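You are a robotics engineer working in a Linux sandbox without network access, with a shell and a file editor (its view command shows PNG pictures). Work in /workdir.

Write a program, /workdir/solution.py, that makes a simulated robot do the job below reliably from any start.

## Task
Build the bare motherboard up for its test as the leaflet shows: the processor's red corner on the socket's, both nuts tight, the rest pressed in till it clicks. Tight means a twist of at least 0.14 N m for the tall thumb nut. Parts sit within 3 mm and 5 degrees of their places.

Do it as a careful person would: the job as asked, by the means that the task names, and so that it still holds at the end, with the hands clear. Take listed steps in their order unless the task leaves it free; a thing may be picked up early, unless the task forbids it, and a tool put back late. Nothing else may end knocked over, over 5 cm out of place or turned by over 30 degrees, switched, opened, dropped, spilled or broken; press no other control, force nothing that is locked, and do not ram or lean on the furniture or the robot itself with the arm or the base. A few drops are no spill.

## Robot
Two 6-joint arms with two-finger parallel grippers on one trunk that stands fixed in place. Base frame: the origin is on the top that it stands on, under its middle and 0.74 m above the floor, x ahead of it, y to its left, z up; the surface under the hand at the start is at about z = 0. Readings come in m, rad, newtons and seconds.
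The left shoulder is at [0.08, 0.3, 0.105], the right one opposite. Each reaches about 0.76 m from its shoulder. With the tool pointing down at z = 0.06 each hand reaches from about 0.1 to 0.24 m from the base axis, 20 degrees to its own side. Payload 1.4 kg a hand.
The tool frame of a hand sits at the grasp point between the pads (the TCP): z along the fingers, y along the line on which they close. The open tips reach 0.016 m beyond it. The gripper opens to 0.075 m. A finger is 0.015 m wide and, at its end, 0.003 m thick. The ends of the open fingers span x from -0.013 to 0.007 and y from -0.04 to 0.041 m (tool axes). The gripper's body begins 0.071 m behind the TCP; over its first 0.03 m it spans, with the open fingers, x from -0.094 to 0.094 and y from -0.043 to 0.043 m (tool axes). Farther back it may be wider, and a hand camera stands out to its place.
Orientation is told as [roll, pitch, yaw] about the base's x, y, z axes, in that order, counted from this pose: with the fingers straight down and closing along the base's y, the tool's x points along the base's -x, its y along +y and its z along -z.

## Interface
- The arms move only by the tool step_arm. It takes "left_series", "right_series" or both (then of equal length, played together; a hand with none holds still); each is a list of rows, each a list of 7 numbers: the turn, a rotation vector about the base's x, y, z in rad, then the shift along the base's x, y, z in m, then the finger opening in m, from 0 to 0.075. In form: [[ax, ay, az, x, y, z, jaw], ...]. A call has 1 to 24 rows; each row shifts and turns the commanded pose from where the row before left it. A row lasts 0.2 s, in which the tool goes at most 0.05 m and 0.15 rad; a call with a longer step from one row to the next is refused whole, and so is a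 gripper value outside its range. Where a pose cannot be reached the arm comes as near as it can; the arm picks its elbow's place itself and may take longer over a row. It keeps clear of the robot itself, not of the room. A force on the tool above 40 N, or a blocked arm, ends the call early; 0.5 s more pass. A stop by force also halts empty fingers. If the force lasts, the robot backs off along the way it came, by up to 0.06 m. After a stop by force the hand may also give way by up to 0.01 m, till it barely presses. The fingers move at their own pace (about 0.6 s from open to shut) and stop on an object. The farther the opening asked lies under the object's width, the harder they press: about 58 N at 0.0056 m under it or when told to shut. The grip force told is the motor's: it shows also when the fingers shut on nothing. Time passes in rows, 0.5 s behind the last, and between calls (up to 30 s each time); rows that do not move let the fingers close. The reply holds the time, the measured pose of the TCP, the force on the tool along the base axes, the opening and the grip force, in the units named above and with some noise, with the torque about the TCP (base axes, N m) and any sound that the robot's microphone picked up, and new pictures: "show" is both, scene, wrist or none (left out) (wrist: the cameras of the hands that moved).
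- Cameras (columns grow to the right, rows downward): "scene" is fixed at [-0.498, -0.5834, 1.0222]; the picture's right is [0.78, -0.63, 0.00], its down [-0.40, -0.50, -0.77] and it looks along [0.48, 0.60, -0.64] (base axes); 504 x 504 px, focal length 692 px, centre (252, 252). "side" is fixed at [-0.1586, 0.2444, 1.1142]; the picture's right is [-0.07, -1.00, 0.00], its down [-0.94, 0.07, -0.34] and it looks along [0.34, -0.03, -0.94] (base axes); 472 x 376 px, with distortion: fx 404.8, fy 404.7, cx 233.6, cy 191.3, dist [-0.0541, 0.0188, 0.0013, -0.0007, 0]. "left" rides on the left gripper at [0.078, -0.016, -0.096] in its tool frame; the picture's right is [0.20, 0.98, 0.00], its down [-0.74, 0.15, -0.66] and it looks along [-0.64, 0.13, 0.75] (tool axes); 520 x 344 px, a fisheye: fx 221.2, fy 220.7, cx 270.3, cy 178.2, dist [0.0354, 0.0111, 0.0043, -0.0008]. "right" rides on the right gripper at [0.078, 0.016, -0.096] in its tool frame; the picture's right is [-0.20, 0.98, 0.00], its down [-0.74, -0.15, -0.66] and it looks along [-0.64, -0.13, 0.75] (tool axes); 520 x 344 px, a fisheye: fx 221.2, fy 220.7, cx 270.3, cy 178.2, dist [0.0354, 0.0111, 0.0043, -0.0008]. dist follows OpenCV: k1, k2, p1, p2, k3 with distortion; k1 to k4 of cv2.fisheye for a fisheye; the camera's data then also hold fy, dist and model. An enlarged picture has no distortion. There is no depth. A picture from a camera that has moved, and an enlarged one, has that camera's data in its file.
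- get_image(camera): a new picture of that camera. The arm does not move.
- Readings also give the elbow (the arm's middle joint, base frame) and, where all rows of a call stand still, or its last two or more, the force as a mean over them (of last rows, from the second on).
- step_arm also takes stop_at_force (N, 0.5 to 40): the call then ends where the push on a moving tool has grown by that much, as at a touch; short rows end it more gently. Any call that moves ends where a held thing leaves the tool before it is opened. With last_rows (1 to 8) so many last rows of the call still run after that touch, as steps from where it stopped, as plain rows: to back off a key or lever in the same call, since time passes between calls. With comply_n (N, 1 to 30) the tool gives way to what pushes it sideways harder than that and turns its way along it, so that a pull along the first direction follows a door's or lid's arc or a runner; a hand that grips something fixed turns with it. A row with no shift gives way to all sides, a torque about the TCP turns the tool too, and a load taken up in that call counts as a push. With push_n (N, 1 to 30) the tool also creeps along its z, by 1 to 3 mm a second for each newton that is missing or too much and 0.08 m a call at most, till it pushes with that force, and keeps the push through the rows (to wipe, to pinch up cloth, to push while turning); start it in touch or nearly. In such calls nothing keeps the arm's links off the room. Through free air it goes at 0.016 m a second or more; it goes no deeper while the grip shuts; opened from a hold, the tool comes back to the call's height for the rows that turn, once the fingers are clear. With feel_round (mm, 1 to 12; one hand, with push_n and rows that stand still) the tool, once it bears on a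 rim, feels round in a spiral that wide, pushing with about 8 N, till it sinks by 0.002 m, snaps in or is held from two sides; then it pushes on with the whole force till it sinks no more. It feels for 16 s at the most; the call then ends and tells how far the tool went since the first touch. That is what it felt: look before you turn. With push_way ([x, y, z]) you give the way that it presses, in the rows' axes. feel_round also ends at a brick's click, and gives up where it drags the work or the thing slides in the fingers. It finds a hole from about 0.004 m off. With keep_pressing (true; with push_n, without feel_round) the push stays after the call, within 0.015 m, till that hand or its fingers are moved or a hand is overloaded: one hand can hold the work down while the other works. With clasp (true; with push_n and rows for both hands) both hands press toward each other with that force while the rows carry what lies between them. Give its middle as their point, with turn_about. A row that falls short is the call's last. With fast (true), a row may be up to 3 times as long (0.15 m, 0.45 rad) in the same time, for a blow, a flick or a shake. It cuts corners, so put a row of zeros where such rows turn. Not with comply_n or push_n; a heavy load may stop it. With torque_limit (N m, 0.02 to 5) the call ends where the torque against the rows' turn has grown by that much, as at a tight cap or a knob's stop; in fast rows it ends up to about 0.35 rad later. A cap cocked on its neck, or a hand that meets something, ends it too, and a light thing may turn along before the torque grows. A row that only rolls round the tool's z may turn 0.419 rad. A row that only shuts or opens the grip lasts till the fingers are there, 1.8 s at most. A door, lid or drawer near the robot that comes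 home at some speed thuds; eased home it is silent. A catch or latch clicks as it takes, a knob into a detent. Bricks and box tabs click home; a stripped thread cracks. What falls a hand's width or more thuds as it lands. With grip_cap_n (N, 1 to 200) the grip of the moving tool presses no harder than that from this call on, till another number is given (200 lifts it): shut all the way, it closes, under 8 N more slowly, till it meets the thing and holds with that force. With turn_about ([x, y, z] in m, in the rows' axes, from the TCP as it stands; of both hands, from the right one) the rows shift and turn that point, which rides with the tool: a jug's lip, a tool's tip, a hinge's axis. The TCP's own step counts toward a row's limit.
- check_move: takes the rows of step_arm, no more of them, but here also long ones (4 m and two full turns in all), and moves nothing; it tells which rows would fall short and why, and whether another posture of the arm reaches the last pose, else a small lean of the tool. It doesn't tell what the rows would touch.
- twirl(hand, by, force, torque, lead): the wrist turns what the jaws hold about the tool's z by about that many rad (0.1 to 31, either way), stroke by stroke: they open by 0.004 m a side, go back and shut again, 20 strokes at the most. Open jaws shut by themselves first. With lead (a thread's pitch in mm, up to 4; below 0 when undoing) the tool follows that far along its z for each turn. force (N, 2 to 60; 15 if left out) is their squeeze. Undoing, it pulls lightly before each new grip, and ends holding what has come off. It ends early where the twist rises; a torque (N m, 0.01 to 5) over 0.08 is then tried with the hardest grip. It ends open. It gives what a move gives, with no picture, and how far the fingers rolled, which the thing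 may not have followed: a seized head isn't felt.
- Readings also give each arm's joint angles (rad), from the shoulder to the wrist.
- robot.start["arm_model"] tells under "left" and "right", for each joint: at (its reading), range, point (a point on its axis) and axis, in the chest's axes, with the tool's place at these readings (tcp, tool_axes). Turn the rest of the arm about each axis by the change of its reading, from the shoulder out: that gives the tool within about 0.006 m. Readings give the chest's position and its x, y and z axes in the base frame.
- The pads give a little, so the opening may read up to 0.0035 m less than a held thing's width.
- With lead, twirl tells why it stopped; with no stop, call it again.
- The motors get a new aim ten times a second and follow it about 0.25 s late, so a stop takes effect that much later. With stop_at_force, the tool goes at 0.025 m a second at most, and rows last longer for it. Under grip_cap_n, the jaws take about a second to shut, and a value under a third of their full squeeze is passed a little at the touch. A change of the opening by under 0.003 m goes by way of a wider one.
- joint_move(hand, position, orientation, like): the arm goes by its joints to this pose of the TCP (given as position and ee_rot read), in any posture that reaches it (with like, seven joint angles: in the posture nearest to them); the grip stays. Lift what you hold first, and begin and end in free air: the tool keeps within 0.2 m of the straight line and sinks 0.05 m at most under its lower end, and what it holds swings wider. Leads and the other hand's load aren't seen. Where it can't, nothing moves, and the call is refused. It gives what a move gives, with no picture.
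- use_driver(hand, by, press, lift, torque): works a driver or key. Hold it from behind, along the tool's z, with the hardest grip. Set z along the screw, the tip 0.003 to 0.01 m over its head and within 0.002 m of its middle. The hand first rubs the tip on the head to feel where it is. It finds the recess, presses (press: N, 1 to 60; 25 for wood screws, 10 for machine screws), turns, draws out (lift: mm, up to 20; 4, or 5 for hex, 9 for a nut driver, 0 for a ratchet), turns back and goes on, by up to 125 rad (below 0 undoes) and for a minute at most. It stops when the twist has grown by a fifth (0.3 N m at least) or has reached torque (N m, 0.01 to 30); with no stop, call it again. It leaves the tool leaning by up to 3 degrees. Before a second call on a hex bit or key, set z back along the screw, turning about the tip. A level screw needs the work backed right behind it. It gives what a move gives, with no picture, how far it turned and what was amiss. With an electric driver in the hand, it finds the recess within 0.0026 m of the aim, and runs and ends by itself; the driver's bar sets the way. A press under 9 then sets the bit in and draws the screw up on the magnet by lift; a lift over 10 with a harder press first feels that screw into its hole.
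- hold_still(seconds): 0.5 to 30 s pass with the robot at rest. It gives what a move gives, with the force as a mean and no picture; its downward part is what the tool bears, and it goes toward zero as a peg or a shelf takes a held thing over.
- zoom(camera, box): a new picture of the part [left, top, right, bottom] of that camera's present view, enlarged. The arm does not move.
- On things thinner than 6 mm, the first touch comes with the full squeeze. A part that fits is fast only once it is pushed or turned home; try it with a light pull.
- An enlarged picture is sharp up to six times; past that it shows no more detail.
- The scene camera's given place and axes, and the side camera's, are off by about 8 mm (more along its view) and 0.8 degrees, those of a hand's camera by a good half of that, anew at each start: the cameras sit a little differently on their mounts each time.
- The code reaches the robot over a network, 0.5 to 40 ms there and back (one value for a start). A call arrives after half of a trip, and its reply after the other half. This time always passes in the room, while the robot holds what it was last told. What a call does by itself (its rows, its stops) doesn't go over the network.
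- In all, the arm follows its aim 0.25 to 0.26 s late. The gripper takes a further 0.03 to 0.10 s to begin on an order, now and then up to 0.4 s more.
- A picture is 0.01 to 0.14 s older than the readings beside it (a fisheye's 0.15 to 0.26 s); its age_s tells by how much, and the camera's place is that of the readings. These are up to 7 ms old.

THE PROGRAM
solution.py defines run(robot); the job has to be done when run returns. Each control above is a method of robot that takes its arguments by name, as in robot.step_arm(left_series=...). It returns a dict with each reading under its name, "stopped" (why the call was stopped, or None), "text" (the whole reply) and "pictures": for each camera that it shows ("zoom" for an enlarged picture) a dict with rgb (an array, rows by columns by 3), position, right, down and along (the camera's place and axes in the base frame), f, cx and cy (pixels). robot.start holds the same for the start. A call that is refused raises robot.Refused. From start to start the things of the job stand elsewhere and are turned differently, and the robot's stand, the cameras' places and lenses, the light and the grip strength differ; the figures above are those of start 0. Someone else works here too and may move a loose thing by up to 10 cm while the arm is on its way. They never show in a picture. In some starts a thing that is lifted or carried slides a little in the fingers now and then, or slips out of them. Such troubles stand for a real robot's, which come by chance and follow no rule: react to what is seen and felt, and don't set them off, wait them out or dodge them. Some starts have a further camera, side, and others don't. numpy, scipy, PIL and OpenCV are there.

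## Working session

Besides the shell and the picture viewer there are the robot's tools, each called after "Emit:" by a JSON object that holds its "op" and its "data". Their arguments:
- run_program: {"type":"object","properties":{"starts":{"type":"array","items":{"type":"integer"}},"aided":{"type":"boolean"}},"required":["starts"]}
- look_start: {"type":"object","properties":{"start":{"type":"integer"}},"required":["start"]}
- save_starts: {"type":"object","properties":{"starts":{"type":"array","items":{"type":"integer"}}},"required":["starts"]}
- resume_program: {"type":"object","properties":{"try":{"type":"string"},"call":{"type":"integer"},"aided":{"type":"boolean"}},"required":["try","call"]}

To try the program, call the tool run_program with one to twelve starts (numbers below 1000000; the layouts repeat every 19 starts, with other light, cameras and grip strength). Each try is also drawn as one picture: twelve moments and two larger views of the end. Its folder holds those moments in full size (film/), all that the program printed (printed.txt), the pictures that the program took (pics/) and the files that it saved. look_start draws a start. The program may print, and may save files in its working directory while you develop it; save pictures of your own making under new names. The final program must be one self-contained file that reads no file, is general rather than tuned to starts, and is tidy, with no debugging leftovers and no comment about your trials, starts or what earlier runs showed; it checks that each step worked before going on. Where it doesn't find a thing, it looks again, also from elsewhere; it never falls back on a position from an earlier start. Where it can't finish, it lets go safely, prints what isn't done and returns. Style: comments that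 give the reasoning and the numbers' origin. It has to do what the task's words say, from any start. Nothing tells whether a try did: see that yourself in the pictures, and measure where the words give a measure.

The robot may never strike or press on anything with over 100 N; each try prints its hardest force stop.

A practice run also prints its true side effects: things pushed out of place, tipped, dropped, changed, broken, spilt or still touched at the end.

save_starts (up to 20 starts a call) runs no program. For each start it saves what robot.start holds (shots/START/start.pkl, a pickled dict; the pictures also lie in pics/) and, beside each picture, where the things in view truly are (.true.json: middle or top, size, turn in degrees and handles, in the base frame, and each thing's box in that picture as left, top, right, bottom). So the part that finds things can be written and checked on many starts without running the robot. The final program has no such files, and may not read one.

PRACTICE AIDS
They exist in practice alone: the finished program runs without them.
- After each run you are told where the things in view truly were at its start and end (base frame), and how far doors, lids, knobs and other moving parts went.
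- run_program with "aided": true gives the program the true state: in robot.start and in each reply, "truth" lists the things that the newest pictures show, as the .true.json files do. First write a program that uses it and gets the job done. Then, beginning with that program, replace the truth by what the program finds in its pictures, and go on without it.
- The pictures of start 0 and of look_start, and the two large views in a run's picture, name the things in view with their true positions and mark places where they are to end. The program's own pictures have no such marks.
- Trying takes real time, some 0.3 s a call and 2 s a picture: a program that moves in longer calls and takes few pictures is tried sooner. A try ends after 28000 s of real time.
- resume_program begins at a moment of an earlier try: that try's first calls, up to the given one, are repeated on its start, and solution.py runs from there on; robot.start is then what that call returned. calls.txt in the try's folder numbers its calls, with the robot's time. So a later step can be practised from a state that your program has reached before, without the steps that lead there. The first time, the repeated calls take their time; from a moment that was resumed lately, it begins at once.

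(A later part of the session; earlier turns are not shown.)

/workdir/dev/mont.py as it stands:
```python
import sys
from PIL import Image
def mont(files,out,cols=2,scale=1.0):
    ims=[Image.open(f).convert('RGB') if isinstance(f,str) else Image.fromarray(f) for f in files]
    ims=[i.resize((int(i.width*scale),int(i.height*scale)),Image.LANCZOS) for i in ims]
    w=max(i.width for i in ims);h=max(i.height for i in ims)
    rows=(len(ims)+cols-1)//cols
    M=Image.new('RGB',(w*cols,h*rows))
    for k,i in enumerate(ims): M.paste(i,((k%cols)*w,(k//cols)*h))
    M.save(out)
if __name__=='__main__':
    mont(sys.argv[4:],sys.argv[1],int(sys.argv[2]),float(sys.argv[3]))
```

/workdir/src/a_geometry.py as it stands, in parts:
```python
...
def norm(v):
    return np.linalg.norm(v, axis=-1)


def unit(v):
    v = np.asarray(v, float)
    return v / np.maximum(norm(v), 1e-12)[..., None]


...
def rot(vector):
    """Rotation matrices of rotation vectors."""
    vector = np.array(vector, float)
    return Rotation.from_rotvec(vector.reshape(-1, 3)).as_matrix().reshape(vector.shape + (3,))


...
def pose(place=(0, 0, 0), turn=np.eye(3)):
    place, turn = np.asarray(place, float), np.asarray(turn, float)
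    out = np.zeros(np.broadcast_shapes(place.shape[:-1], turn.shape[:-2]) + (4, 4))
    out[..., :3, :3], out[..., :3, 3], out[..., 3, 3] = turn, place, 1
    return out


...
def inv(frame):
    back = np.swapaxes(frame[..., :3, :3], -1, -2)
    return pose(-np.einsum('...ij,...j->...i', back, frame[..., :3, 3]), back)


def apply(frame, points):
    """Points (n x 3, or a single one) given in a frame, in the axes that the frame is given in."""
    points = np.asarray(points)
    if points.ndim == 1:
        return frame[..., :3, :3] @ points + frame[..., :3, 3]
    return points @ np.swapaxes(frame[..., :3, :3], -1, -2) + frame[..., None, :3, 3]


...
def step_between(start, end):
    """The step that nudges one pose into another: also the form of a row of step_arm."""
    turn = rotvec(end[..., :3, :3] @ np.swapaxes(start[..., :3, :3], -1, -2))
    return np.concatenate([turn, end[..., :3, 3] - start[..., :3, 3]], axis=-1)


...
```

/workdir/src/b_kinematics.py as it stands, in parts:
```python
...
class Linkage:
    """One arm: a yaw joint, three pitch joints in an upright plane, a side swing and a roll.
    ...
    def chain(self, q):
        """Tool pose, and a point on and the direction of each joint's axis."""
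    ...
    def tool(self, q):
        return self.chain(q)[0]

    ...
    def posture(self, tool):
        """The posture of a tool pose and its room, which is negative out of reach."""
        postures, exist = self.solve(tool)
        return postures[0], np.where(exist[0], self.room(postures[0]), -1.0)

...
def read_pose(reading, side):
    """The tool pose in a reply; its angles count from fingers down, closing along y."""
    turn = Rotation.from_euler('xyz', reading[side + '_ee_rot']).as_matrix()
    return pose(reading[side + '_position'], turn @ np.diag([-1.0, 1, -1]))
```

```bash
cd /workdir && cat > dev/collect.py <<'E'
import sys,os,pickle,time; sys.path.insert(0,'/workdir/src')
from b_kinematics import *
def campose(p): return pose(p['position'],np.array([p['right'],p['down'],p['along']]).T)
def fish(p,pc):
    r=np.hypot(pc[...,0],pc[...,1]); th=np.arctan2(r,pc[...,2]); k=p['dist']
    td=th*(1+k[0]*th**2+k[1]*th**4+k[2]*th**6+k[3]*th**8)
    return np.stack([p['cx']+p['f']*td*pc[...,0]/r,p['cy']+p['fy']*td*pc[...,1]/r],-1)
class C:
    def __init__(s,robot):
        s.robot=robot; s.r=robot.start
        st=int(os.getcwd().split('start')[-1].split('_')[0]); s.st=st
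        s.L={k:Linkage(s.r['arm_model'][k],np.array(s.r['chest position'])) for k in('left','right')}
        s.lens={k:s.r['pictures'][k] for k in s.r['pictures']}
        s.eye={k:inv(read_pose(s.r,k))@campose(s.lens[k]) for k in s.L}
        s.log=[]; s.jaw={'left':.075,'right':.075}
    def q(s,k): return s.L[k].posture(read_pose(s.r,k))[0]
    def go(s,k,q1):
        L=s.L[k]; q0=s.q(k)
        for n in range(1,60):
            T=L.tool(q0+(q1-q0)*np.linspace(0,1,n+1)[:,None]); st=step_between(T[:-1],T[1:])
            if norm(st[:,:3]).max()<.14 and norm(st[:,3:]).max()<.04: break
        rows=[list(map(float,x))+[s.jaw[k]] for x in st]+[[0]*6+[s.jaw[k]]]*2
        for i in range(0,len(rows),24):
            s.r=s.robot.step_arm(**{k+'_series':rows[i:i+24]})
            if s.r['stopped'] or 'reach' in s.r['text']: print('!!',s.r['stopped'],[l for l in s.r['text'].split('\n') if 'reach' in l])
        s.dq=q1-q0; s.q1=q1
    def snap(s,k,target,radius,tag,full=False):
        cam=read_pose(s.r,k)@s.eye[k]; pc=apply(inv(cam),target); uv=fish(s.lens[k],pc)
        h=221*np.arctan(radius/norm(pc))
        box=[max(0,uv[0]-h),max(0,uv[1]-h),min(520,uv[0]+h),min(344,uv[1]+h)]
        p=s.robot.zoom(camera=k,box=[int(round(b)) for b in box])['pictures']['zoom']
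        e=dict(side=k,tag=tag,zoom=p,reading={a:b for a,b in s.r.items() if a not in('pictures','truth')},dq=s.dq,q1=s.q1,target=target)
        if full: e['full']=s.robot.get_image(camera=k)['pictures'][k]
        s.log.append(e)
    def ext(s,cam,target,radius,tag):
        p=s.lens[cam]; pc=apply(inv(campose(p)),target); uv=np.array([p['cx'],p['cy']])+p['f']*pc[:2]/pc[2]; h=p['f']*radius/pc[2]
        H,W=p['rgb'].shape[:2]
        box=[max(0,uv[0]-h),max(0,uv[1]-h),min(W,uv[0]+h),min(H,uv[1]+h)]
        if box[2]-box[0]<20 or box[3]-box[1]<20: return
        z=s.robot.zoom(camera=cam,box=[int(round(b)) for b in box])['pictures']['zoom']
        s.log.append(dict(side=cam,tag=tag,zoom=z,reading={a:b for a,b in s.r.items() if a not in('pictures','truth')}))
    def save(s): pickle.dump(s.log,open('log.pkl','wb'))
def candidates(c,k,target,B,rng,dist,zmin=.095,ymin=-9,n=30000):
    L=c.L[k]
    R=rot(Z*rng.uniform(-np.pi,np.pi,(n,1)))@rot(np.c_[rng.uniform(-.5,.5,n),rng.uniform(-.6,.5,n),np.zeros(n)])@np.diag([-1.,1,-1])
    ray=unit(np.c_[rng.uniform(-.3,.3,n),rng.uniform(-.6,-.3,n),np.ones(n)])*rng.uniform(*dist,(n,1))
    loc=apply(c.eye[k],ray)
    T=pose(target-np.einsum('nij,nj->ni',R,loc),R)
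    q,room=L.posture(T)
    pts=apply(T,np.array([[0,-.04,.016],[0,.04,.016],[.1,0,-.08],[-.094,.043,-.07],[-.094,-.043,-.07],[-.044,0,-.166],[-.044,0,-.24]]))
    ok=(room>.08)&(pts[...,2].min(1)>zmin-.016)&((pts[...,0]+np.array([0,0,.02,0,0,.07,.05])-.35*pts[...,2]).max(1)<B[0]+.16)&(pts[...,1].min(1)>ymin)
    ok&=(norm((pts-L.foot)[...,:2]).min(1)>.13)&(norm(pts[...,:2]).min(1)>.12)&(q[:,2]<2.2)
    return q[ok],T[ok]
def run(robot):
    c=C(robot); rng=np.random.default_rng(c.st)
    truth=robot.start['truth']
    cpu=[t for t in truth if t['name']=='test processor'][0]['centre']; B=np.array([cpu[0]+.115,cpu[1]+.178,.025])
    t0=time.time()
    c.r=robot.step_arm(right_series=[[0,0,0,0,0,.02,.075]]*2+[[0,-.1,0,0,0,.04,.075]]*2,left_series=[[0,0,0,0,0,.008,.075]]*4)
    print('lift',time.time()-t0); t0=time.time()
    park=np.array([0,-.35,1.5,1.5,0,0])
    c.go('right',park); print('park',time.time()-t0,c.r['time_s']); t0=time.time()
    c.r=robot.hold_still(seconds=1); print('hold',time.time()-t0)
    cloth_y={0:-.215,12:-.367,16:-.515}.get(c.st,-.415)
    def tour(k,qs):
        qs=list(qs); out=[]; cur=c.q(k)
        while qs:
            i=np.argmin([np.abs(q-cur).max() for q in qs]); cur=qs.pop(i); out.append(cur)
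        return out
    def safe_go(k,q):
        L=c.L[k]; q0=c.q(k); T=L.tool(q0+(q-q0)*np.linspace(0,1,20)[:,None])
        if T[:,2,3].min()<.09 or abs(q0[0]-q[0])>.5:
            mid=(q0+q)/2; mid[1]=min(mid[1]-.25,.3); mid[2]=1.3; mid[3]=1.4; c.go(k,mid)
        c.go(k,q)
    for k in ('left','right'):
        ymin=cloth_y+.19
        if k=='left' and c.st in (0,1,2) or k=='right' and c.st==16:
            q,T=candidates(c,k,B,B,rng,(.2,.33),ymin=ymin)
            for qq in tour(k,q[:20]):
                safe_go(k,qq); c.snap(k,B,.115,'board',full=True)
        if k=='left' and c.st in (3,12):
            for off in ([.03,-.04],[-.06,-.09],[-.06,0.02],[-.06,.09],[-.01,.075],[.06,.085],[.07,-.04]):
                tg=B+[*off,0]; q,T=candidates(c,k,tg,B,rng,(.15,.19),zmin=.08,ymin=ymin)
                for qq in tour(k,q[:3]):
                    safe_go(k,qq); c.snap(k,tg,.055,'boardpart')
        todo=[t for t in truth if 'size' in t and 'motherboard' not in t['name'] and ((t['centre'][1]>-.04)==(k=='left'))]
        todo.sort(key=lambda t:abs(np.arctan2(t['centre'][1]-c.L[k].foot[1],t['centre'][0]-.06)+(2 if k=='left' else -2)))
        for t in todo:
            tg=np.array(t['centre']); q,T=candidates(c,k,tg,B,rng,(.16,.22),ymin=ymin)
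            if len(q)<3: print('none for',t['name']); continue
            d=unit(apply(T,c.eye[k][:3,3])-tg); pick=[int(np.argmax(d[:,2]))]
            for _ in range(2): pick.append(int(np.argmin((d@d[pick].T).max(1))))
            for qq in tour(k,q[pick]):
                safe_go(k,qq); c.snap(k,tg,max(t['size'])/2*.8+.018,t['name'])
        qq=c.q(k); c.go(k,np.r_[qq[0],park[1:]]); c.go(k,park)
    c.save()
E
cat > solution.py <<'E'
import sys; sys.path.insert(0,'/workdir/dev')
from collect import run
E
(for i in $(seq 1 8); do sleep 30; top -b -n1 | head -14 | tail -8 >> /tmp/top.log; done >/dev/null 2>&1 &)
```

```text
(no output)
```

Emit:
{"op": "run_program", "data": {"starts": [0,2,3,12,16,1], "aided": true}}

```text
start 0: the program ran to its end; ended at 220 s after 175 calls; force stops 0; side effects: none; picture: runs/004_start0/film.png
truly, at the start (base frame, m): test processor middle [0.215, 0.097, 0.027], turned -90.0 degrees; socket frame middle [0.283, 0.007, 0.023], turned -90.0 degrees; heat sink cooler middle [0.36, 0.007, 0.028], turned -90.0 degrees; tall thumb nut middle [0.139, 0.142, 0.019], turned 41.0 degrees; tall thumb nut middle [0.126, 0.092, 0.019], turned -109.0 degrees; clip-on fan middle [0.16, -0.03, 0.015], turned 94.0 degrees; silver memory stick middle [0.469, 0.03, 0.031], turned -90.0 degrees; silver memory stick middle [0.427, 0.03, 0.031], turned -90.0 degrees; graphics card middle [0.254, 0.637, 0.014], turned -90.0 degrees; network card middle [0.113, 0.446, 0.004], turned -22.0 degrees; square heat sink middle [0.324, 0.662, 0.009], turned 48.0 degrees; long heat sink middle [0.393, 0.668, 0.011], turned 114.0 degrees; boot stick middle [0.445, 0.447, 0.035], turned -90.0 degrees; buzzer middle [0.34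, 0.641, 0.012], turned 65.0 degrees; start button plug middle [0.191, 0.272, 0.025], turned 15.0 degrees; test stand motherboard middle [0.33, 0.275, 0.034], turned -90.0 degrees
truly, at the end (base frame, m): test processor middle [0.215, 0.097, 0.027], turned -90.0 degrees; socket frame middle [0.283, 0.007, 0.023], turned -90.0 degrees; heat sink cooler middle [0.36, 0.007, 0.028], turned -90.0 degrees; tall thumb nut middle [0.139, 0.142, 0.019], turned 41.0 degrees; tall thumb nut middle [0.126, 0.092, 0.019], turned -109.0 degrees; clip-on fan middle [0.16, -0.03, 0.015], turned 94.0 degrees; silver memory stick middle [0.469, 0.03, 0.031], turned -90.0 degrees; silver memory stick middle [0.427, 0.03, 0.031], turned -90.0 degrees; graphics card middle [0.254, 0.637, 0.014], turned -90.0 degrees; network card middle [0.113, 0.446, 0.004], turned -22.0 degrees; square heat sink middle [0.324, 0.662, 0.009], turned 48.0 degrees; long heat sink middle [0.393, 0.668, 0.011], turned 114.0 degrees; boot stick middle [0.445, 0.447, 0.035], turned -90.0 degrees; buzzer middle [0.34, 0.641, 0.012], turned 65.0 degrees; start button plug middle [0.191, 0.272, 0.025], turned 15.0 degrees; blue staff t-shirt middle [0.327, -0.215, 0.044], its own corners (two of the hem, then the upper outer ends) [[0.233, -0.223, 0.003], [0.337, -0.197, 0.002], [0.246, -0.344, 0.012], [0.258, -0.156, 0.001]], the middle of its top edge [0.437, -0.247, 0.005], 12% lying open
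lift 12.02241849899292
park 2.512479543685913 2.7
hold 1.089137315750122

start 2: the program ran to its end; ended at 239 s after 182 calls; force stops 0; side effects: none; picture: runs/004_start2/film.png
truly, at the start (base frame, m): test processor middle [0.215, -0.103, 0.027], turned -90.0 degrees; socket frame middle [0.283, -0.193, 0.023], turned -90.0 degrees; heat sink cooler middle [0.36, -0.193, 0.028], turned -90.0 degrees; tall thumb nut middle [0.156, -0.225, 0.019], turned 145.0 degrees; tall thumb nut middle [0.092, 0.176, 0.007], turned 80.0 degrees; clip-on fan middle [0.148, -0.104, 0.014], turned -143.0 degrees; silver memory stick middle [0.469, -0.17, 0.031], turned -90.0 degrees; silver memory stick middle [0.427, -0.17, 0.031], turned -90.0 degrees; graphics card middle [0.398, 0.473, 0.01], turned -120.0 degrees; network card middle [0.465, 0.144, 0.017], turned -180.0 degrees; square heat sink middle [0.278, 0.316, 0.021], turned 0.0 degrees; long heat sink middle [0.182, 0.382, 0.023], turned 98.0 degrees; boot stick middle [0.445, 0.247, 0.035], turned -90.0 degrees; buzzer middle [0.167, 0.018, 0.012], turned 41.0 degrees; start button plug middle [0.26, 0.407, 0.025], turned 94.0 degrees; blue staff t-shirt middle [0.327, -0.415, 0.044], its own corners (two of the hem, then the upper outer ends) [[0.233, -0.423, 0.003], [0.337, -0.397, 0.002], [0.246, -0.544, 0.012], [0.258, -0.356, 0.001]], the middle of its top edge [0.437, -0.447, 0.005], 12% lying open
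truly, at the end (base frame, m): test processor middle [0.215, -0.103, 0.027], turned -90.0 degrees; socket frame middle [0.283, -0.193, 0.023], turned -90.0 degrees; heat sink cooler middle [0.36, -0.193, 0.028], turned -90.0 degrees; tall thumb nut middle [0.156, -0.225, 0.019], turned 145.0 degrees; tall thumb nut middle [0.092, 0.176, 0.007], turned 80.0 degrees; clip-on fan middle [0.148, -0.104, 0.014], turned -143.0 degrees; silver memory stick middle [0.469, -0.17, 0.031], turned -90.0 degrees; silver memory stick middle [0.427, -0.17, 0.031], turned -90.0 degrees; graphics card middle [0.398, 0.473, 0.01], turned -120.0 degrees; network card middle [0.465, 0.144, 0.017], turned -180.0 degrees; square heat sink middle [0.278, 0.316, 0.021], turned 0.0 degrees; long heat sink middle [0.182, 0.382, 0.023], turned 98.0 degrees; boot stick middle [0.445, 0.247, 0.035], turned -90.0 degrees; buzzer middle [0.167, 0.018, 0.012], turned 41.0 degrees; start button plug middle [0.26, 0.407, 0.025], turned 94.0 degrees; blue staff t-shirt middle [0.327, -0.415, 0.044], its own corners (two of the hem, then the upper outer ends) [[0.233, -0.423, 0.003], [0.337, -0.397, 0.002], [0.246, -0.544, 0.012], [0.258, -0.356, 0.001]], the middle of its top edge [0.437, -0.447, 0.005], 12% lying open
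lift 0.8084232807159424
park 1.2860238552093506 2.7
hold 1.2247180938720703
!! stopped in row 8 (left hand): the arm was blocked; the commanded pose is now the measured one []

start 3: the program ran to its end; ended at 253 s after 164 calls; force stops 0; side effects: none; picture: runs/004_start3/film.png
truly, at the start (base frame, m): test processor middle [0.215, -0.103, 0.027], turned -90.0 degrees; socket frame middle [0.283, -0.193, 0.023], turned -90.0 degrees; heat sink cooler middle [0.152, -0.198, 0.019], turned 109.0 degrees; tall thumb nut middle [0.17, 0.093, 0.019], turned -115.0 degrees; tall thumb nut middle [0.165, -0.004, 0.019], turned -145.0 degrees; clip-on fan middle [0.532, -0.189, 0.008], turned -134.0 degrees; silver memory stick middle [0.469, -0.17, 0.031], turned -90.0 degrees; silver memory stick middle [0.427, -0.17, 0.031], turned -90.0 degrees; graphics card middle [0.327, 0.462, 0.01], turned -54.0 degrees; network card middle [0.478, 0.094, 0.016], turned 90.0 degrees; square heat sink middle [0.155, 0.159, 0.016], turned -4.0 degrees; long heat sink middle [0.155, 0.221, 0.018], turned 171.0 degrees; boot stick middle [0.445, 0.247, 0.035], turned -90.0 degrees; buzzer middle [0.24, 0.333, 0.024], turned -102.0 degrees; start button plug middle [0.37, 0.314, 0.025], turned 171.0 degrees; blue staff t-shirt middle [0.327, -0.415, 0.044], its own corners (two of the hem, then the upper outer ends) [[0.233, -0.423, 0.003], [0.337, -0.397, 0.002], [0.246, -0.544, 0.012], [0.258, -0.356, 0.001]], the middle of its top edge [0.437, -0.447, 0.005], 12% lying open
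truly, at the end (base frame, m): test processor middle [0.215, -0.103, 0.027], turned -90.0 degrees; socket frame middle [0.283, -0.193, 0.023], turned -90.0 degrees; heat sink cooler middle [0.152, -0.198, 0.019], turned 109.0 degrees; tall thumb nut middle [0.17, 0.093, 0.019], turned -115.0 degrees; tall thumb nut middle [0.165, -0.004, 0.019], turned -145.0 degrees; clip-on fan middle [0.532, -0.189, 0.008], turned -134.0 degrees; silver memory stick middle [0.469, -0.17, 0.031], turned -90.0 degrees; silver memory stick middle [0.427, -0.17, 0.031], turned -90.0 degrees; graphics card middle [0.327, 0.462, 0.01], turned -54.0 degrees; network card middle [0.478, 0.094, 0.016], turned 90.0 degrees; square heat sink middle [0.155, 0.159, 0.016], turned -4.0 degrees; long heat sink middle [0.155, 0.221, 0.018], turned 171.0 degrees; boot stick middle [0.445, 0.247, 0.035], turned -90.0 degrees; buzzer middle [0.24, 0.333, 0.024], turned -102.0 degrees; start button plug middle [0.37, 0.314, 0.025], turned 171.0 degrees; blue staff t-shirt middle [0.327, -0.415, 0.044], its own corners (two of the hem, then the upper outer ends) [[0.233, -0.423, 0.003], [0.337, -0.397, 0.002], [0.246, -0.544, 0.012], [0.258, -0.356, 0.001]], the middle of its top edge [0.437, -0.447, 0.005], 12% lying open
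lift 1.1391725540161133
park 1.5567004680633545 2.7
hold 1.2776741981506348

start 12: the program ran to its end; ended at 245 s after 162 calls; force stops 0; side effects: none; picture: runs/004_start12/film.png
truly, at the start (base frame, m): test processor middle [0.215, -0.053, 0.027], turned -90.0 degrees; socket frame middle [0.283, -0.143, 0.023], turned -90.0 degrees; heat sink cooler middle [0.36, -0.143, 0.028], turned -90.0 degrees; tall thumb nut middle [0.206, -0.221, 0.019], turned 88.0 degrees; tall thumb nut middle [0.506, -0.176, 0.019], turned 131.0 degrees; clip-on fan middle [0.144, -0.108, 0.014], turned -114.0 degrees; silver memory stick middle [0.469, -0.12, 0.031], turned -90.0 degrees; silver memory stick middle [0.427, -0.12, 0.031], turned -90.0 degrees; graphics card middle [0.304, 0.48, 0.019], turned 90.0 degrees; network card middle [0.448, 0.422, 0.036], turned -133.0 degrees; square heat sink middle [0.177, 0.483, 0.015], turned 124.0 degrees; long heat sink middle [0.149, 0.348, 0.017], turned 7.0 degrees; boot stick middle [0.445, 0.297, 0.035], turned -90.0 degrees; buzzer middle [0.407, 0.338, 0.018], turned -85.0 degrees; start button plug middle [0.277, 0.283, 0.025], turned -136.0 degrees; blue staff t-shirt middle [0.327, -0.367, 0.043], its own corners (two of the hem, then the upper outer ends) [[0.233, -0.373, 0.003], [0.337, -0.347, 0.002], [0.248, -0.496, 0.012], [0.258, -0.306, 0.001]], the middle of its top edge [0.437, -0.397, 0.005], 12% lying open
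truly, at the end (base frame, m): test processor middle [0.215, -0.053, 0.027], turned -90.0 degrees; socket frame middle [0.283, -0.143, 0.023], turned -90.0 degrees; heat sink cooler middle [0.36, -0.143, 0.028], turned -90.0 degrees; tall thumb nut middle [0.206, -0.221, 0.019], turned 88.0 degrees; tall thumb nut middle [0.506, -0.176, 0.019], turned 131.0 degrees; clip-on fan middle [0.144, -0.108, 0.014], turned -114.0 degrees; silver memory stick middle [0.469, -0.12, 0.031], turned -90.0 degrees; silver memory stick middle [0.427, -0.12, 0.031], turned -90.0 degrees; graphics card middle [0.304, 0.48, 0.019], turned 90.0 degrees; network card middle [0.448, 0.422, 0.036], turned -133.0 degrees; square heat sink middle [0.177, 0.483, 0.015], turned 124.0 degrees; long heat sink middle [0.149, 0.348, 0.017], turned 7.0 degrees; boot stick middle [0.445, 0.297, 0.035], turned -90.0 degrees; buzzer middle [0.407, 0.338, 0.018], turned -85.0 degrees; start button plug middle [0.277, 0.283, 0.025], turned -136.0 degrees; blue staff t-shirt middle [0.327, -0.365, 0.042], its own corners (two of the hem, then the upper outer ends) [[0.233, -0.373, 0.003], [0.337, -0.347, 0.002], [0.248, -0.496, 0.012], [0.258, -0.306, 0.001]], the middle of its top edge [0.437, -0.397, 0.005], 12% lying open
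lift 12.802046775817871
park 13.908273458480835 2.7
hold 1.2569427490234375
none for tall thumb nut

start 16: the program ran to its end; ended at 219 s after 173 calls; force stops 0; side effects: none; picture: runs/004_start16/film.png
truly, at the start (base frame, m): test processor middle [0.215, -0.203, 0.027], turned -90.0 degrees; socket frame middle [0.283, -0.293, 0.023], turned -90.0 degrees; heat sink cooler middle [0.36, -0.293, 0.028], turned -90.0 degrees; tall thumb nut middle [0.48, 0.092, 0.031], turned -176.0 degrees; tall thumb nut middle [0.16, -0.079, 0.019], turned 95.0 degrees; clip-on fan middle [0.21, -0.381, 0.015], turned -109.0 degrees; silver memory stick middle [0.469, -0.27, 0.031], turned -90.0 degrees; silver memory stick middle [0.427, -0.27, 0.031], turned -90.0 degrees; graphics card middle [0.165, 0.269, 0.018], turned 180.0 degrees; network card middle [0.411, 0.318, 0.032], turned 121.0 degrees; square heat sink middle [0.184, -0.027, 0.021], turned -67.0 degrees; long heat sink middle [0.196, 0.078, 0.023], turned -115.0 degrees; boot stick middle [0.445, 0.147, 0.035], turned -90.0 degrees; buzzer middle [0.352, 0.347, 0.012], turned 5.0 degrees; start button plug middle [0.491, -0.001, 0.025], turned 170.0 degrees; blue staff t-shirt middle [0.327, -0.515, 0.044], its own corners (two of the hem, then the upper outer ends) [[0.233, -0.523, 0.003], [0.337, -0.497, 0.002], [0.246, -0.644, 0.012], [0.258, -0.456, 0.001]], the middle of its top edge [0.437, -0.547, 0.005], 12% lying open
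truly, at the end (base frame, m): test processor middle [0.215, -0.203, 0.027], turned -90.0 degrees; socket frame middle [0.283, -0.293, 0.023], turned -90.0 degrees; heat sink cooler middle [0.36, -0.293, 0.028], turned -90.0 degrees; tall thumb nut middle [0.48, 0.092, 0.031], turned -176.0 degrees; tall thumb nut middle [0.16, -0.079, 0.019], turned 95.0 degrees; clip-on fan middle [0.21, -0.381, 0.015], turned -109.0 degrees; silver memory stick middle [0.469, -0.27, 0.031], turned -90.0 degrees; silver memory stick middle [0.427, -0.27, 0.031], turned -90.0 degrees; graphics card middle [0.165, 0.269, 0.018], turned 180.0 degrees; network card middle [0.411, 0.318, 0.032], turned 121.0 degrees; square heat sink middle [0.184, -0.027, 0.021], turned -67.0 degrees; long heat sink middle [0.196, 0.078, 0.023], turned -115.0 degrees; boot stick middle [0.445, 0.147, 0.035], turned -90.0 degrees; buzzer middle [0.352, 0.347, 0.012], turned 5.0 degrees; start button plug middle [0.491, -0.001, 0.025], turned 170.0 degrees; blue staff t-shirt middle [0.327, -0.515, 0.044], its own corners (two of the hem, then the upper outer ends) [[0.233, -0.523, 0.003], [0.337, -0.497, 0.002], [0.246, -0.644, 0.012], [0.258, -0.456, 0.001]], the middle of its top edge [0.437, -0.547, 0.005], 12% lying open
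lift 0.8141927719116211
park 1.343695878982544 2.7
hold 1.2227380275726318
!! stopped in row 4 (left hand): the arm was blocked (forearm on something outside); the commanded pose is now the measured one []
none for clip-on fan

start 1: the program ran to its end; ended at 218 s after 168 calls; force stops 0; side effects: none; picture: runs/004_start1/film.png
truly, at the start (base frame, m): test processor middle [0.215, -0.103, 0.027], turned -90.0 degrees; socket frame middle [0.283, -0.193, 0.023], turned -90.0 degrees; heat sink cooler middle [0.36, -0.193, 0.028], turned -90.0 degrees; tall thumb nut middle [0.15, 0.087, 0.019], turned -119.0 degrees; tall thumb nut middle [0.16, -0.157, 0.019], turned -167.0 degrees; clip-on fan middle [0.157, -0.269, 0.015], turned 171.0 degrees; silver memory stick middle [0.469, -0.17, 0.031], turned -90.0 degrees; silver memory stick middle [0.427, -0.17, 0.031], turned -90.0 degrees; graphics card middle [0.467, 0.116, 0.018], turned 89.0 degrees; network card middle [0.45, 0.409, 0.014], turned -90.0 degrees; square heat sink middle [0.326, 0.427, 0.015], turned 82.0 degrees; long heat sink middle [0.284, 0.363, 0.023], turned -17.0 degrees; boot stick middle [0.445, 0.247, 0.035], turned -90.0 degrees; buzzer middle [0.398, -0.083, 0.024], turned 163.0 degrees; start button plug middle [0.115, 0.238, 0.013], turned 113.0 degrees; blue staff t-shirt middle [0.327, -0.415, 0.044], its own corners (two of the hem, then the upper outer ends) [[0.233, -0.423, 0.003], [0.337, -0.397, 0.002], [0.246, -0.544, 0.012], [0.258, -0.356, 0.001]], the middle of its top edge [0.437, -0.447, 0.005], 12% lying open
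truly, at the end (base frame, m): test processor middle [0.215, -0.103, 0.027], turned -90.0 degrees; socket frame middle [0.283, -0.193, 0.023], turned -90.0 degrees; heat sink cooler middle [0.36, -0.193, 0.028], turned -90.0 degrees; tall thumb nut middle [0.15, 0.087, 0.019], turned -119.0 degrees; tall thumb nut middle [0.16, -0.157, 0.019], turned -167.0 degrees; clip-on fan middle [0.157, -0.269, 0.015], turned 171.0 degrees; silver memory stick middle [0.469, -0.17, 0.031], turned -90.0 degrees; silver memory stick middle [0.427, -0.17, 0.031], turned -90.0 degrees; graphics card middle [0.467, 0.116, 0.018], turned 89.0 degrees; network card middle [0.45, 0.409, 0.014], turned -90.0 degrees; square heat sink middle [0.326, 0.427, 0.015], turned 82.0 degrees; long heat sink middle [0.284, 0.363, 0.023], turned -17.0 degrees; boot stick middle [0.445, 0.247, 0.035], turned -90.0 degrees; buzzer middle [0.398, -0.083, 0.024], turned 163.0 degrees; start button plug middle [0.115, 0.238, 0.013], turned 113.0 degrees; blue staff t-shirt middle [0.327, -0.415, 0.044], its own corners (two of the hem, then the upper outer ends) [[0.233, -0.423, 0.003], [0.337, -0.397, 0.002], [0.246, -0.544, 0.012], [0.258, -0.356, 0.001]], the middle of its top edge [0.437, -0.447, 0.005], 12% lying open
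lift 0.7960145473480225
park 1.4601852893829346 2.7
hold 1.271470069885254
none for start button plug
!! stopped in row 3 (left hand): the arm was blocked (forearm on something outside); the commanded pose is now the measured one []
none for clip-on fan
```

```bash
cd /workdir; tail -16 /tmp/top.log; ls -la runs/004*/log.pkl; df -h /workdir | tail -1
```

```text
  PID USER      PR  NI    VIRT    RES    SHR S  %CPU  %MEM     TIME+ COMMAND
    1 root      10 -10   72548  18708   9968 S   0.0   0.5   0:05.55 process_a+
    2 root      20   0       0      0      0 S   0.0   0.0   0:00.00 kthreadd
    3 root      20   0       0      0      0 S   0.0   0.0   0:00.00 pool_work+
    4 root       0 -20       0      0      0 I   0.0   0.0   0:00.00 kworker/R+
    5 root       0 -20       0      0      0 I   0.0   0.0   0:00.00 kworker/R+
    6 root       0 -20       0      0      0 I   0.0   0.0   0:00.00 kworker/R+
    7 root       0 -20       0      0      0 I   0.0   0.0   0:00.00 kworker/R+
  PID USER      PR  NI    VIRT    RES    SHR S  %CPU  %MEM     TIME+ COMMAND
 1133 root      20   0       0      0      0 I   5.0   0.0   0:01.68 kdamond.0
 1256 agent     20   0  437932 125544  46012 S   5.0   3.1   0:01.30 python3.13
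    1 root      10 -10   72648  18824   9968 S   0.0   0.5   0:05.81 process_a+
    2 root      20   0       0      0      0 S   0.0   0.0   0:00.00 kthreadd
    3 root      20   0       0      0      0 S   0.0   0.0   0:00.00 pool_work+
    4 root       0 -20       0      0      0 I   0.0   0.0   0:00.00 kworker/R+
    5 root       0 -20       0      0      0 I   0.0   0.0   0:00.00 kworker/R+
-rw-r--r-- 1 agent agent 63632445 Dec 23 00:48 runs/004_start0/log.pkl
-rw-r--r-- 1 agent agent 58751649 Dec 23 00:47 runs/004_start1/log.pkl
-rw-r--r-- 1 agent agent 51263827 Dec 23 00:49 runs/004_start12/log.pkl
-rw-r--r-- 1 agent agent 61197238 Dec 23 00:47 runs/004_start16/log.pkl
-rw-r--r-- 1 agent agent 63634338 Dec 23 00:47 runs/004_start2/log.pkl
-rw-r--r-- 1 agent agent 53705277 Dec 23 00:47 runs/004_start3/log.pkl
/dev/vda        252G  2.0G   80G   3% /
```

```bash
cd /workdir && cat > dev/data.py <<'E'
import sys,pickle; sys.path.insert(0,'/workdir/src'); sys.path.insert(0,'/workdir/dev')
from b_kinematics import *
from mont import mont
np.set_printoptions(precision=4,suppress=True,linewidth=170)
def load(s,run='004'): return pickle.load(open(f'/workdir/runs/{run}_start{s}/log.pkl','rb'))
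def start(s): return pickle.load(open(f'/workdir/shots/{s}/start.pkl','rb'))
def campose(p):
    R=np.array([p['right'],p['down'],p['along']]).T; u,_,v=np.linalg.svd(R)
    return pose(p['position'],u@v)
E
python3 - <<'E'
import sys; sys.path.insert(0,'/workdir/dev')
from data import *
ims={}
for s in (0,1,2,3,12,16):
    lg=load(s); d=start(s)
    for i,e in enumerate(lg):
        ims.setdefault(e['tag'],[]).append((s,i,e['zoom']['rgb']))
        L=Linkage(d['arm_model'][e['side']],np.array(d['chest position']))
        if e['reading']['stopped']:
            T=read_pose(e['reading'],e['side']); q=L.posture(T)[0]
            print(s,i,e['tag'],q,e['q1'],'\n',L.chain(q)[1][2:5].round(3).tolist(),T[:3,3],e['reading']['left_force'],e['reading']['time_s'])
for k,v in ims.items(): print(k,len(v))
def pick(tag,idx): return [ims[tag][i][2] for i in idx]
mont(pick('graphics card',[0,1,2,4,6,7])+pick('network card',[0,1,2,12,15,16]),'/tmp/a.png',4,.85)
E
```

```text
2 39 start button plug [ 0.7882  0.0553  1.497   1.5458  0.1409 -0.6987] [ 0.9398  0.1732  1.5732  1.6073  0.1737 -0.6667] 
 [[0.084, 0.325, 0.369], [0.262, 0.503, 0.373], [0.264, 0.506, 0.299]] [0.282  0.4505 0.1373] [-0.5, -2.3, -1.4] 136.1
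board 80
clip-on fan 12
tall thumb nut 33
socket frame 18
test processor 18
heat sink cooler 18
silver memory stick 36
start button plug 15
boot stick 18
long heat sink 18
buzzer 18
square heat sink 18
graphics card 18
network card 18
boardpart 42
```

View /tmp/a.png

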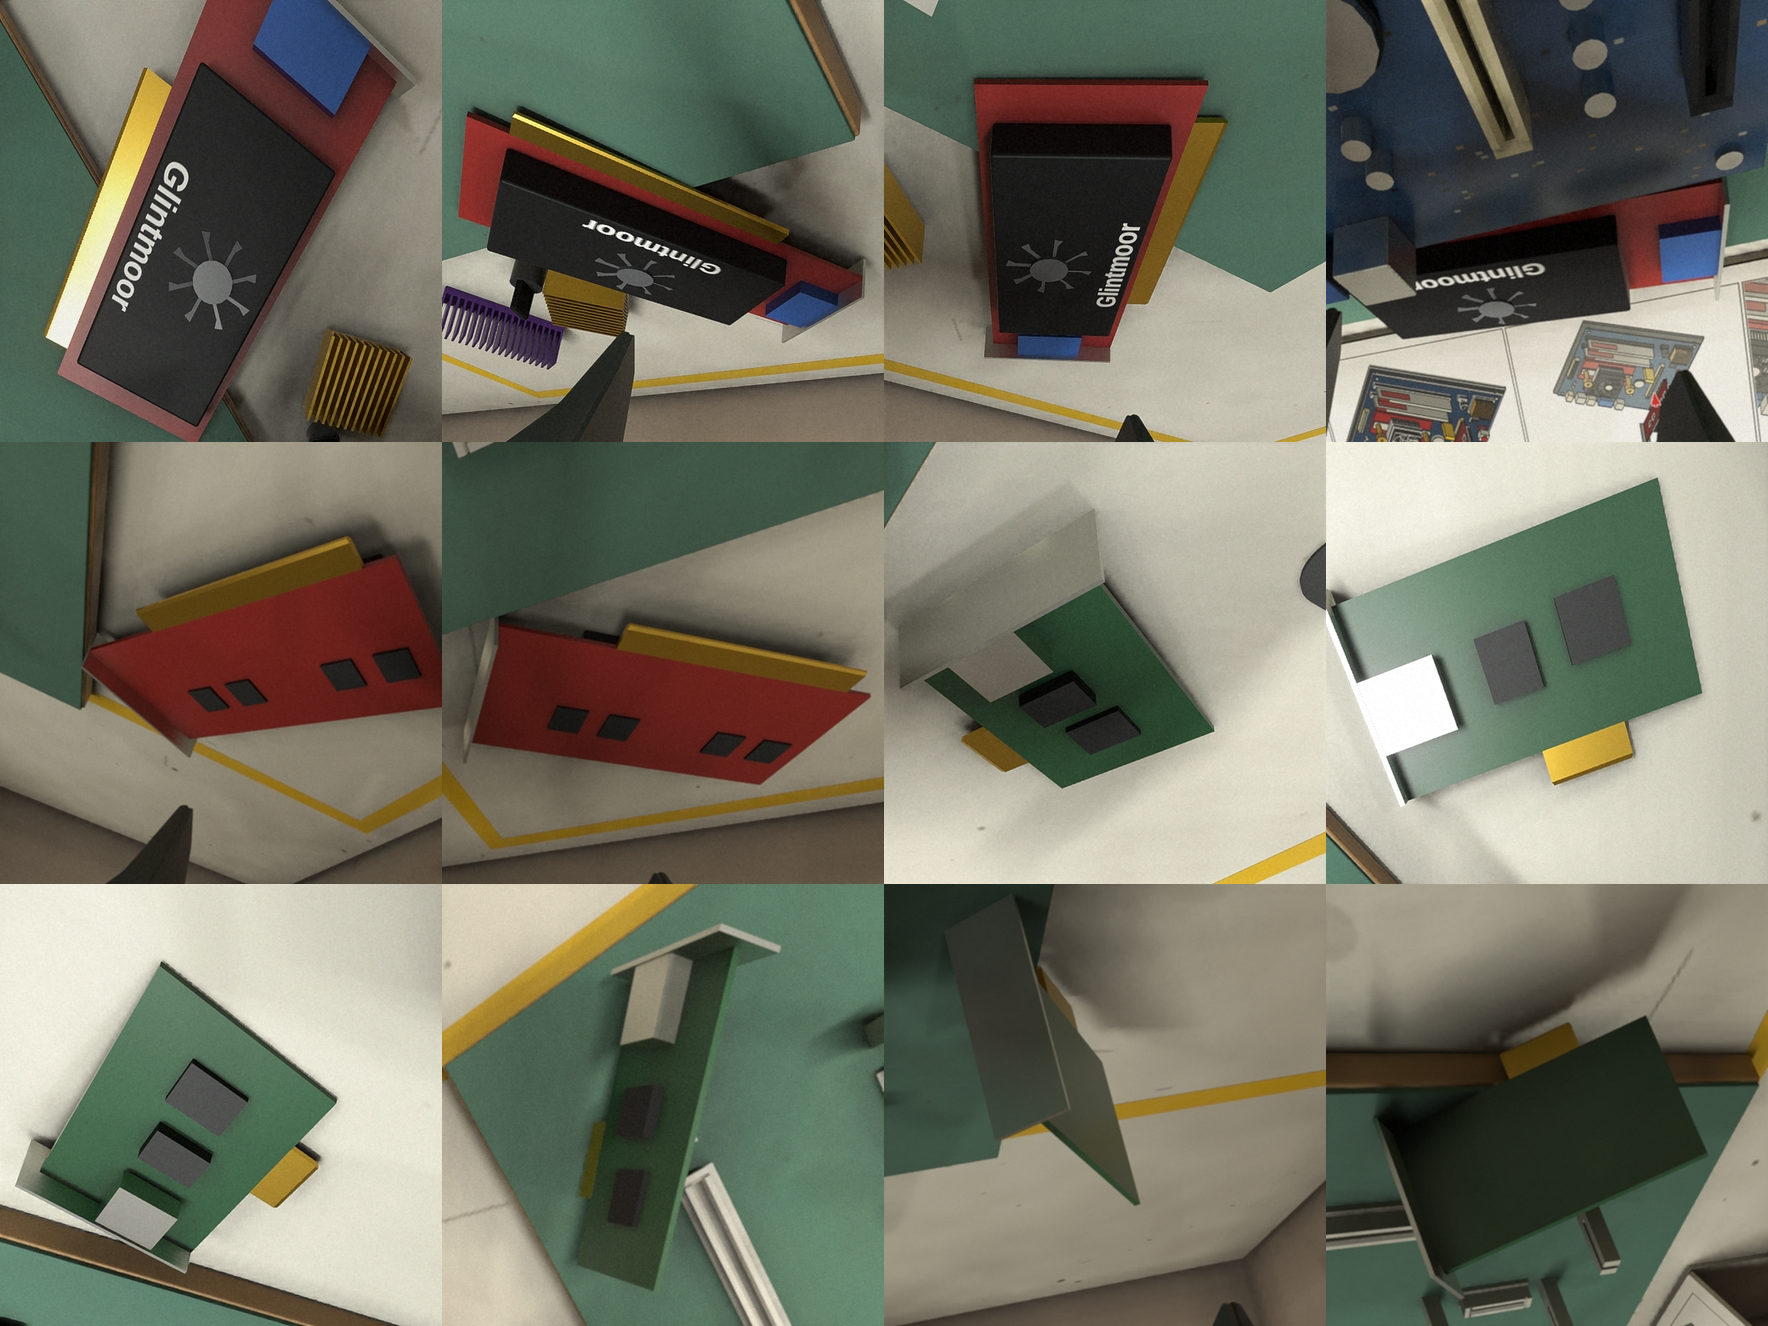

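```bash
cd /workdir && python3 - <<'E'
import sys; sys.path.insert(0,'/workdir/dev')
from data import *
ims={}
for s in (0,1,2,3,12,16):
    lg=load(s)
    for i,e in enumerate(lg):
        ims.setdefault(e['tag'],[]).append((s,i,e['zoom']['rgb']))
def pick(tag,idx): return [ims[tag][i][2] for i in idx]
mont(pick('buzzer',[3,4,12,13])+pick('start button plug',[0,1,4])+pick('boot stick',[0,1])+pick('tall thumb nut',[0,1,12,13])+pick('clip-on fan',[0,1,2])+pick('square heat sink',[6,7])+pick('long heat sink',[3,4]),'/tmp/a.png',5,.7)
mont(pick('socket frame',[0,1,2])+pick('test processor',[0,1])+pick('heat sink cooler',[0,1,2,9,10,11])+pick('silver memory stick',[0,1,2,4]),'/tmp/b.png',5,.7)
E
```

```text
(no output)
```

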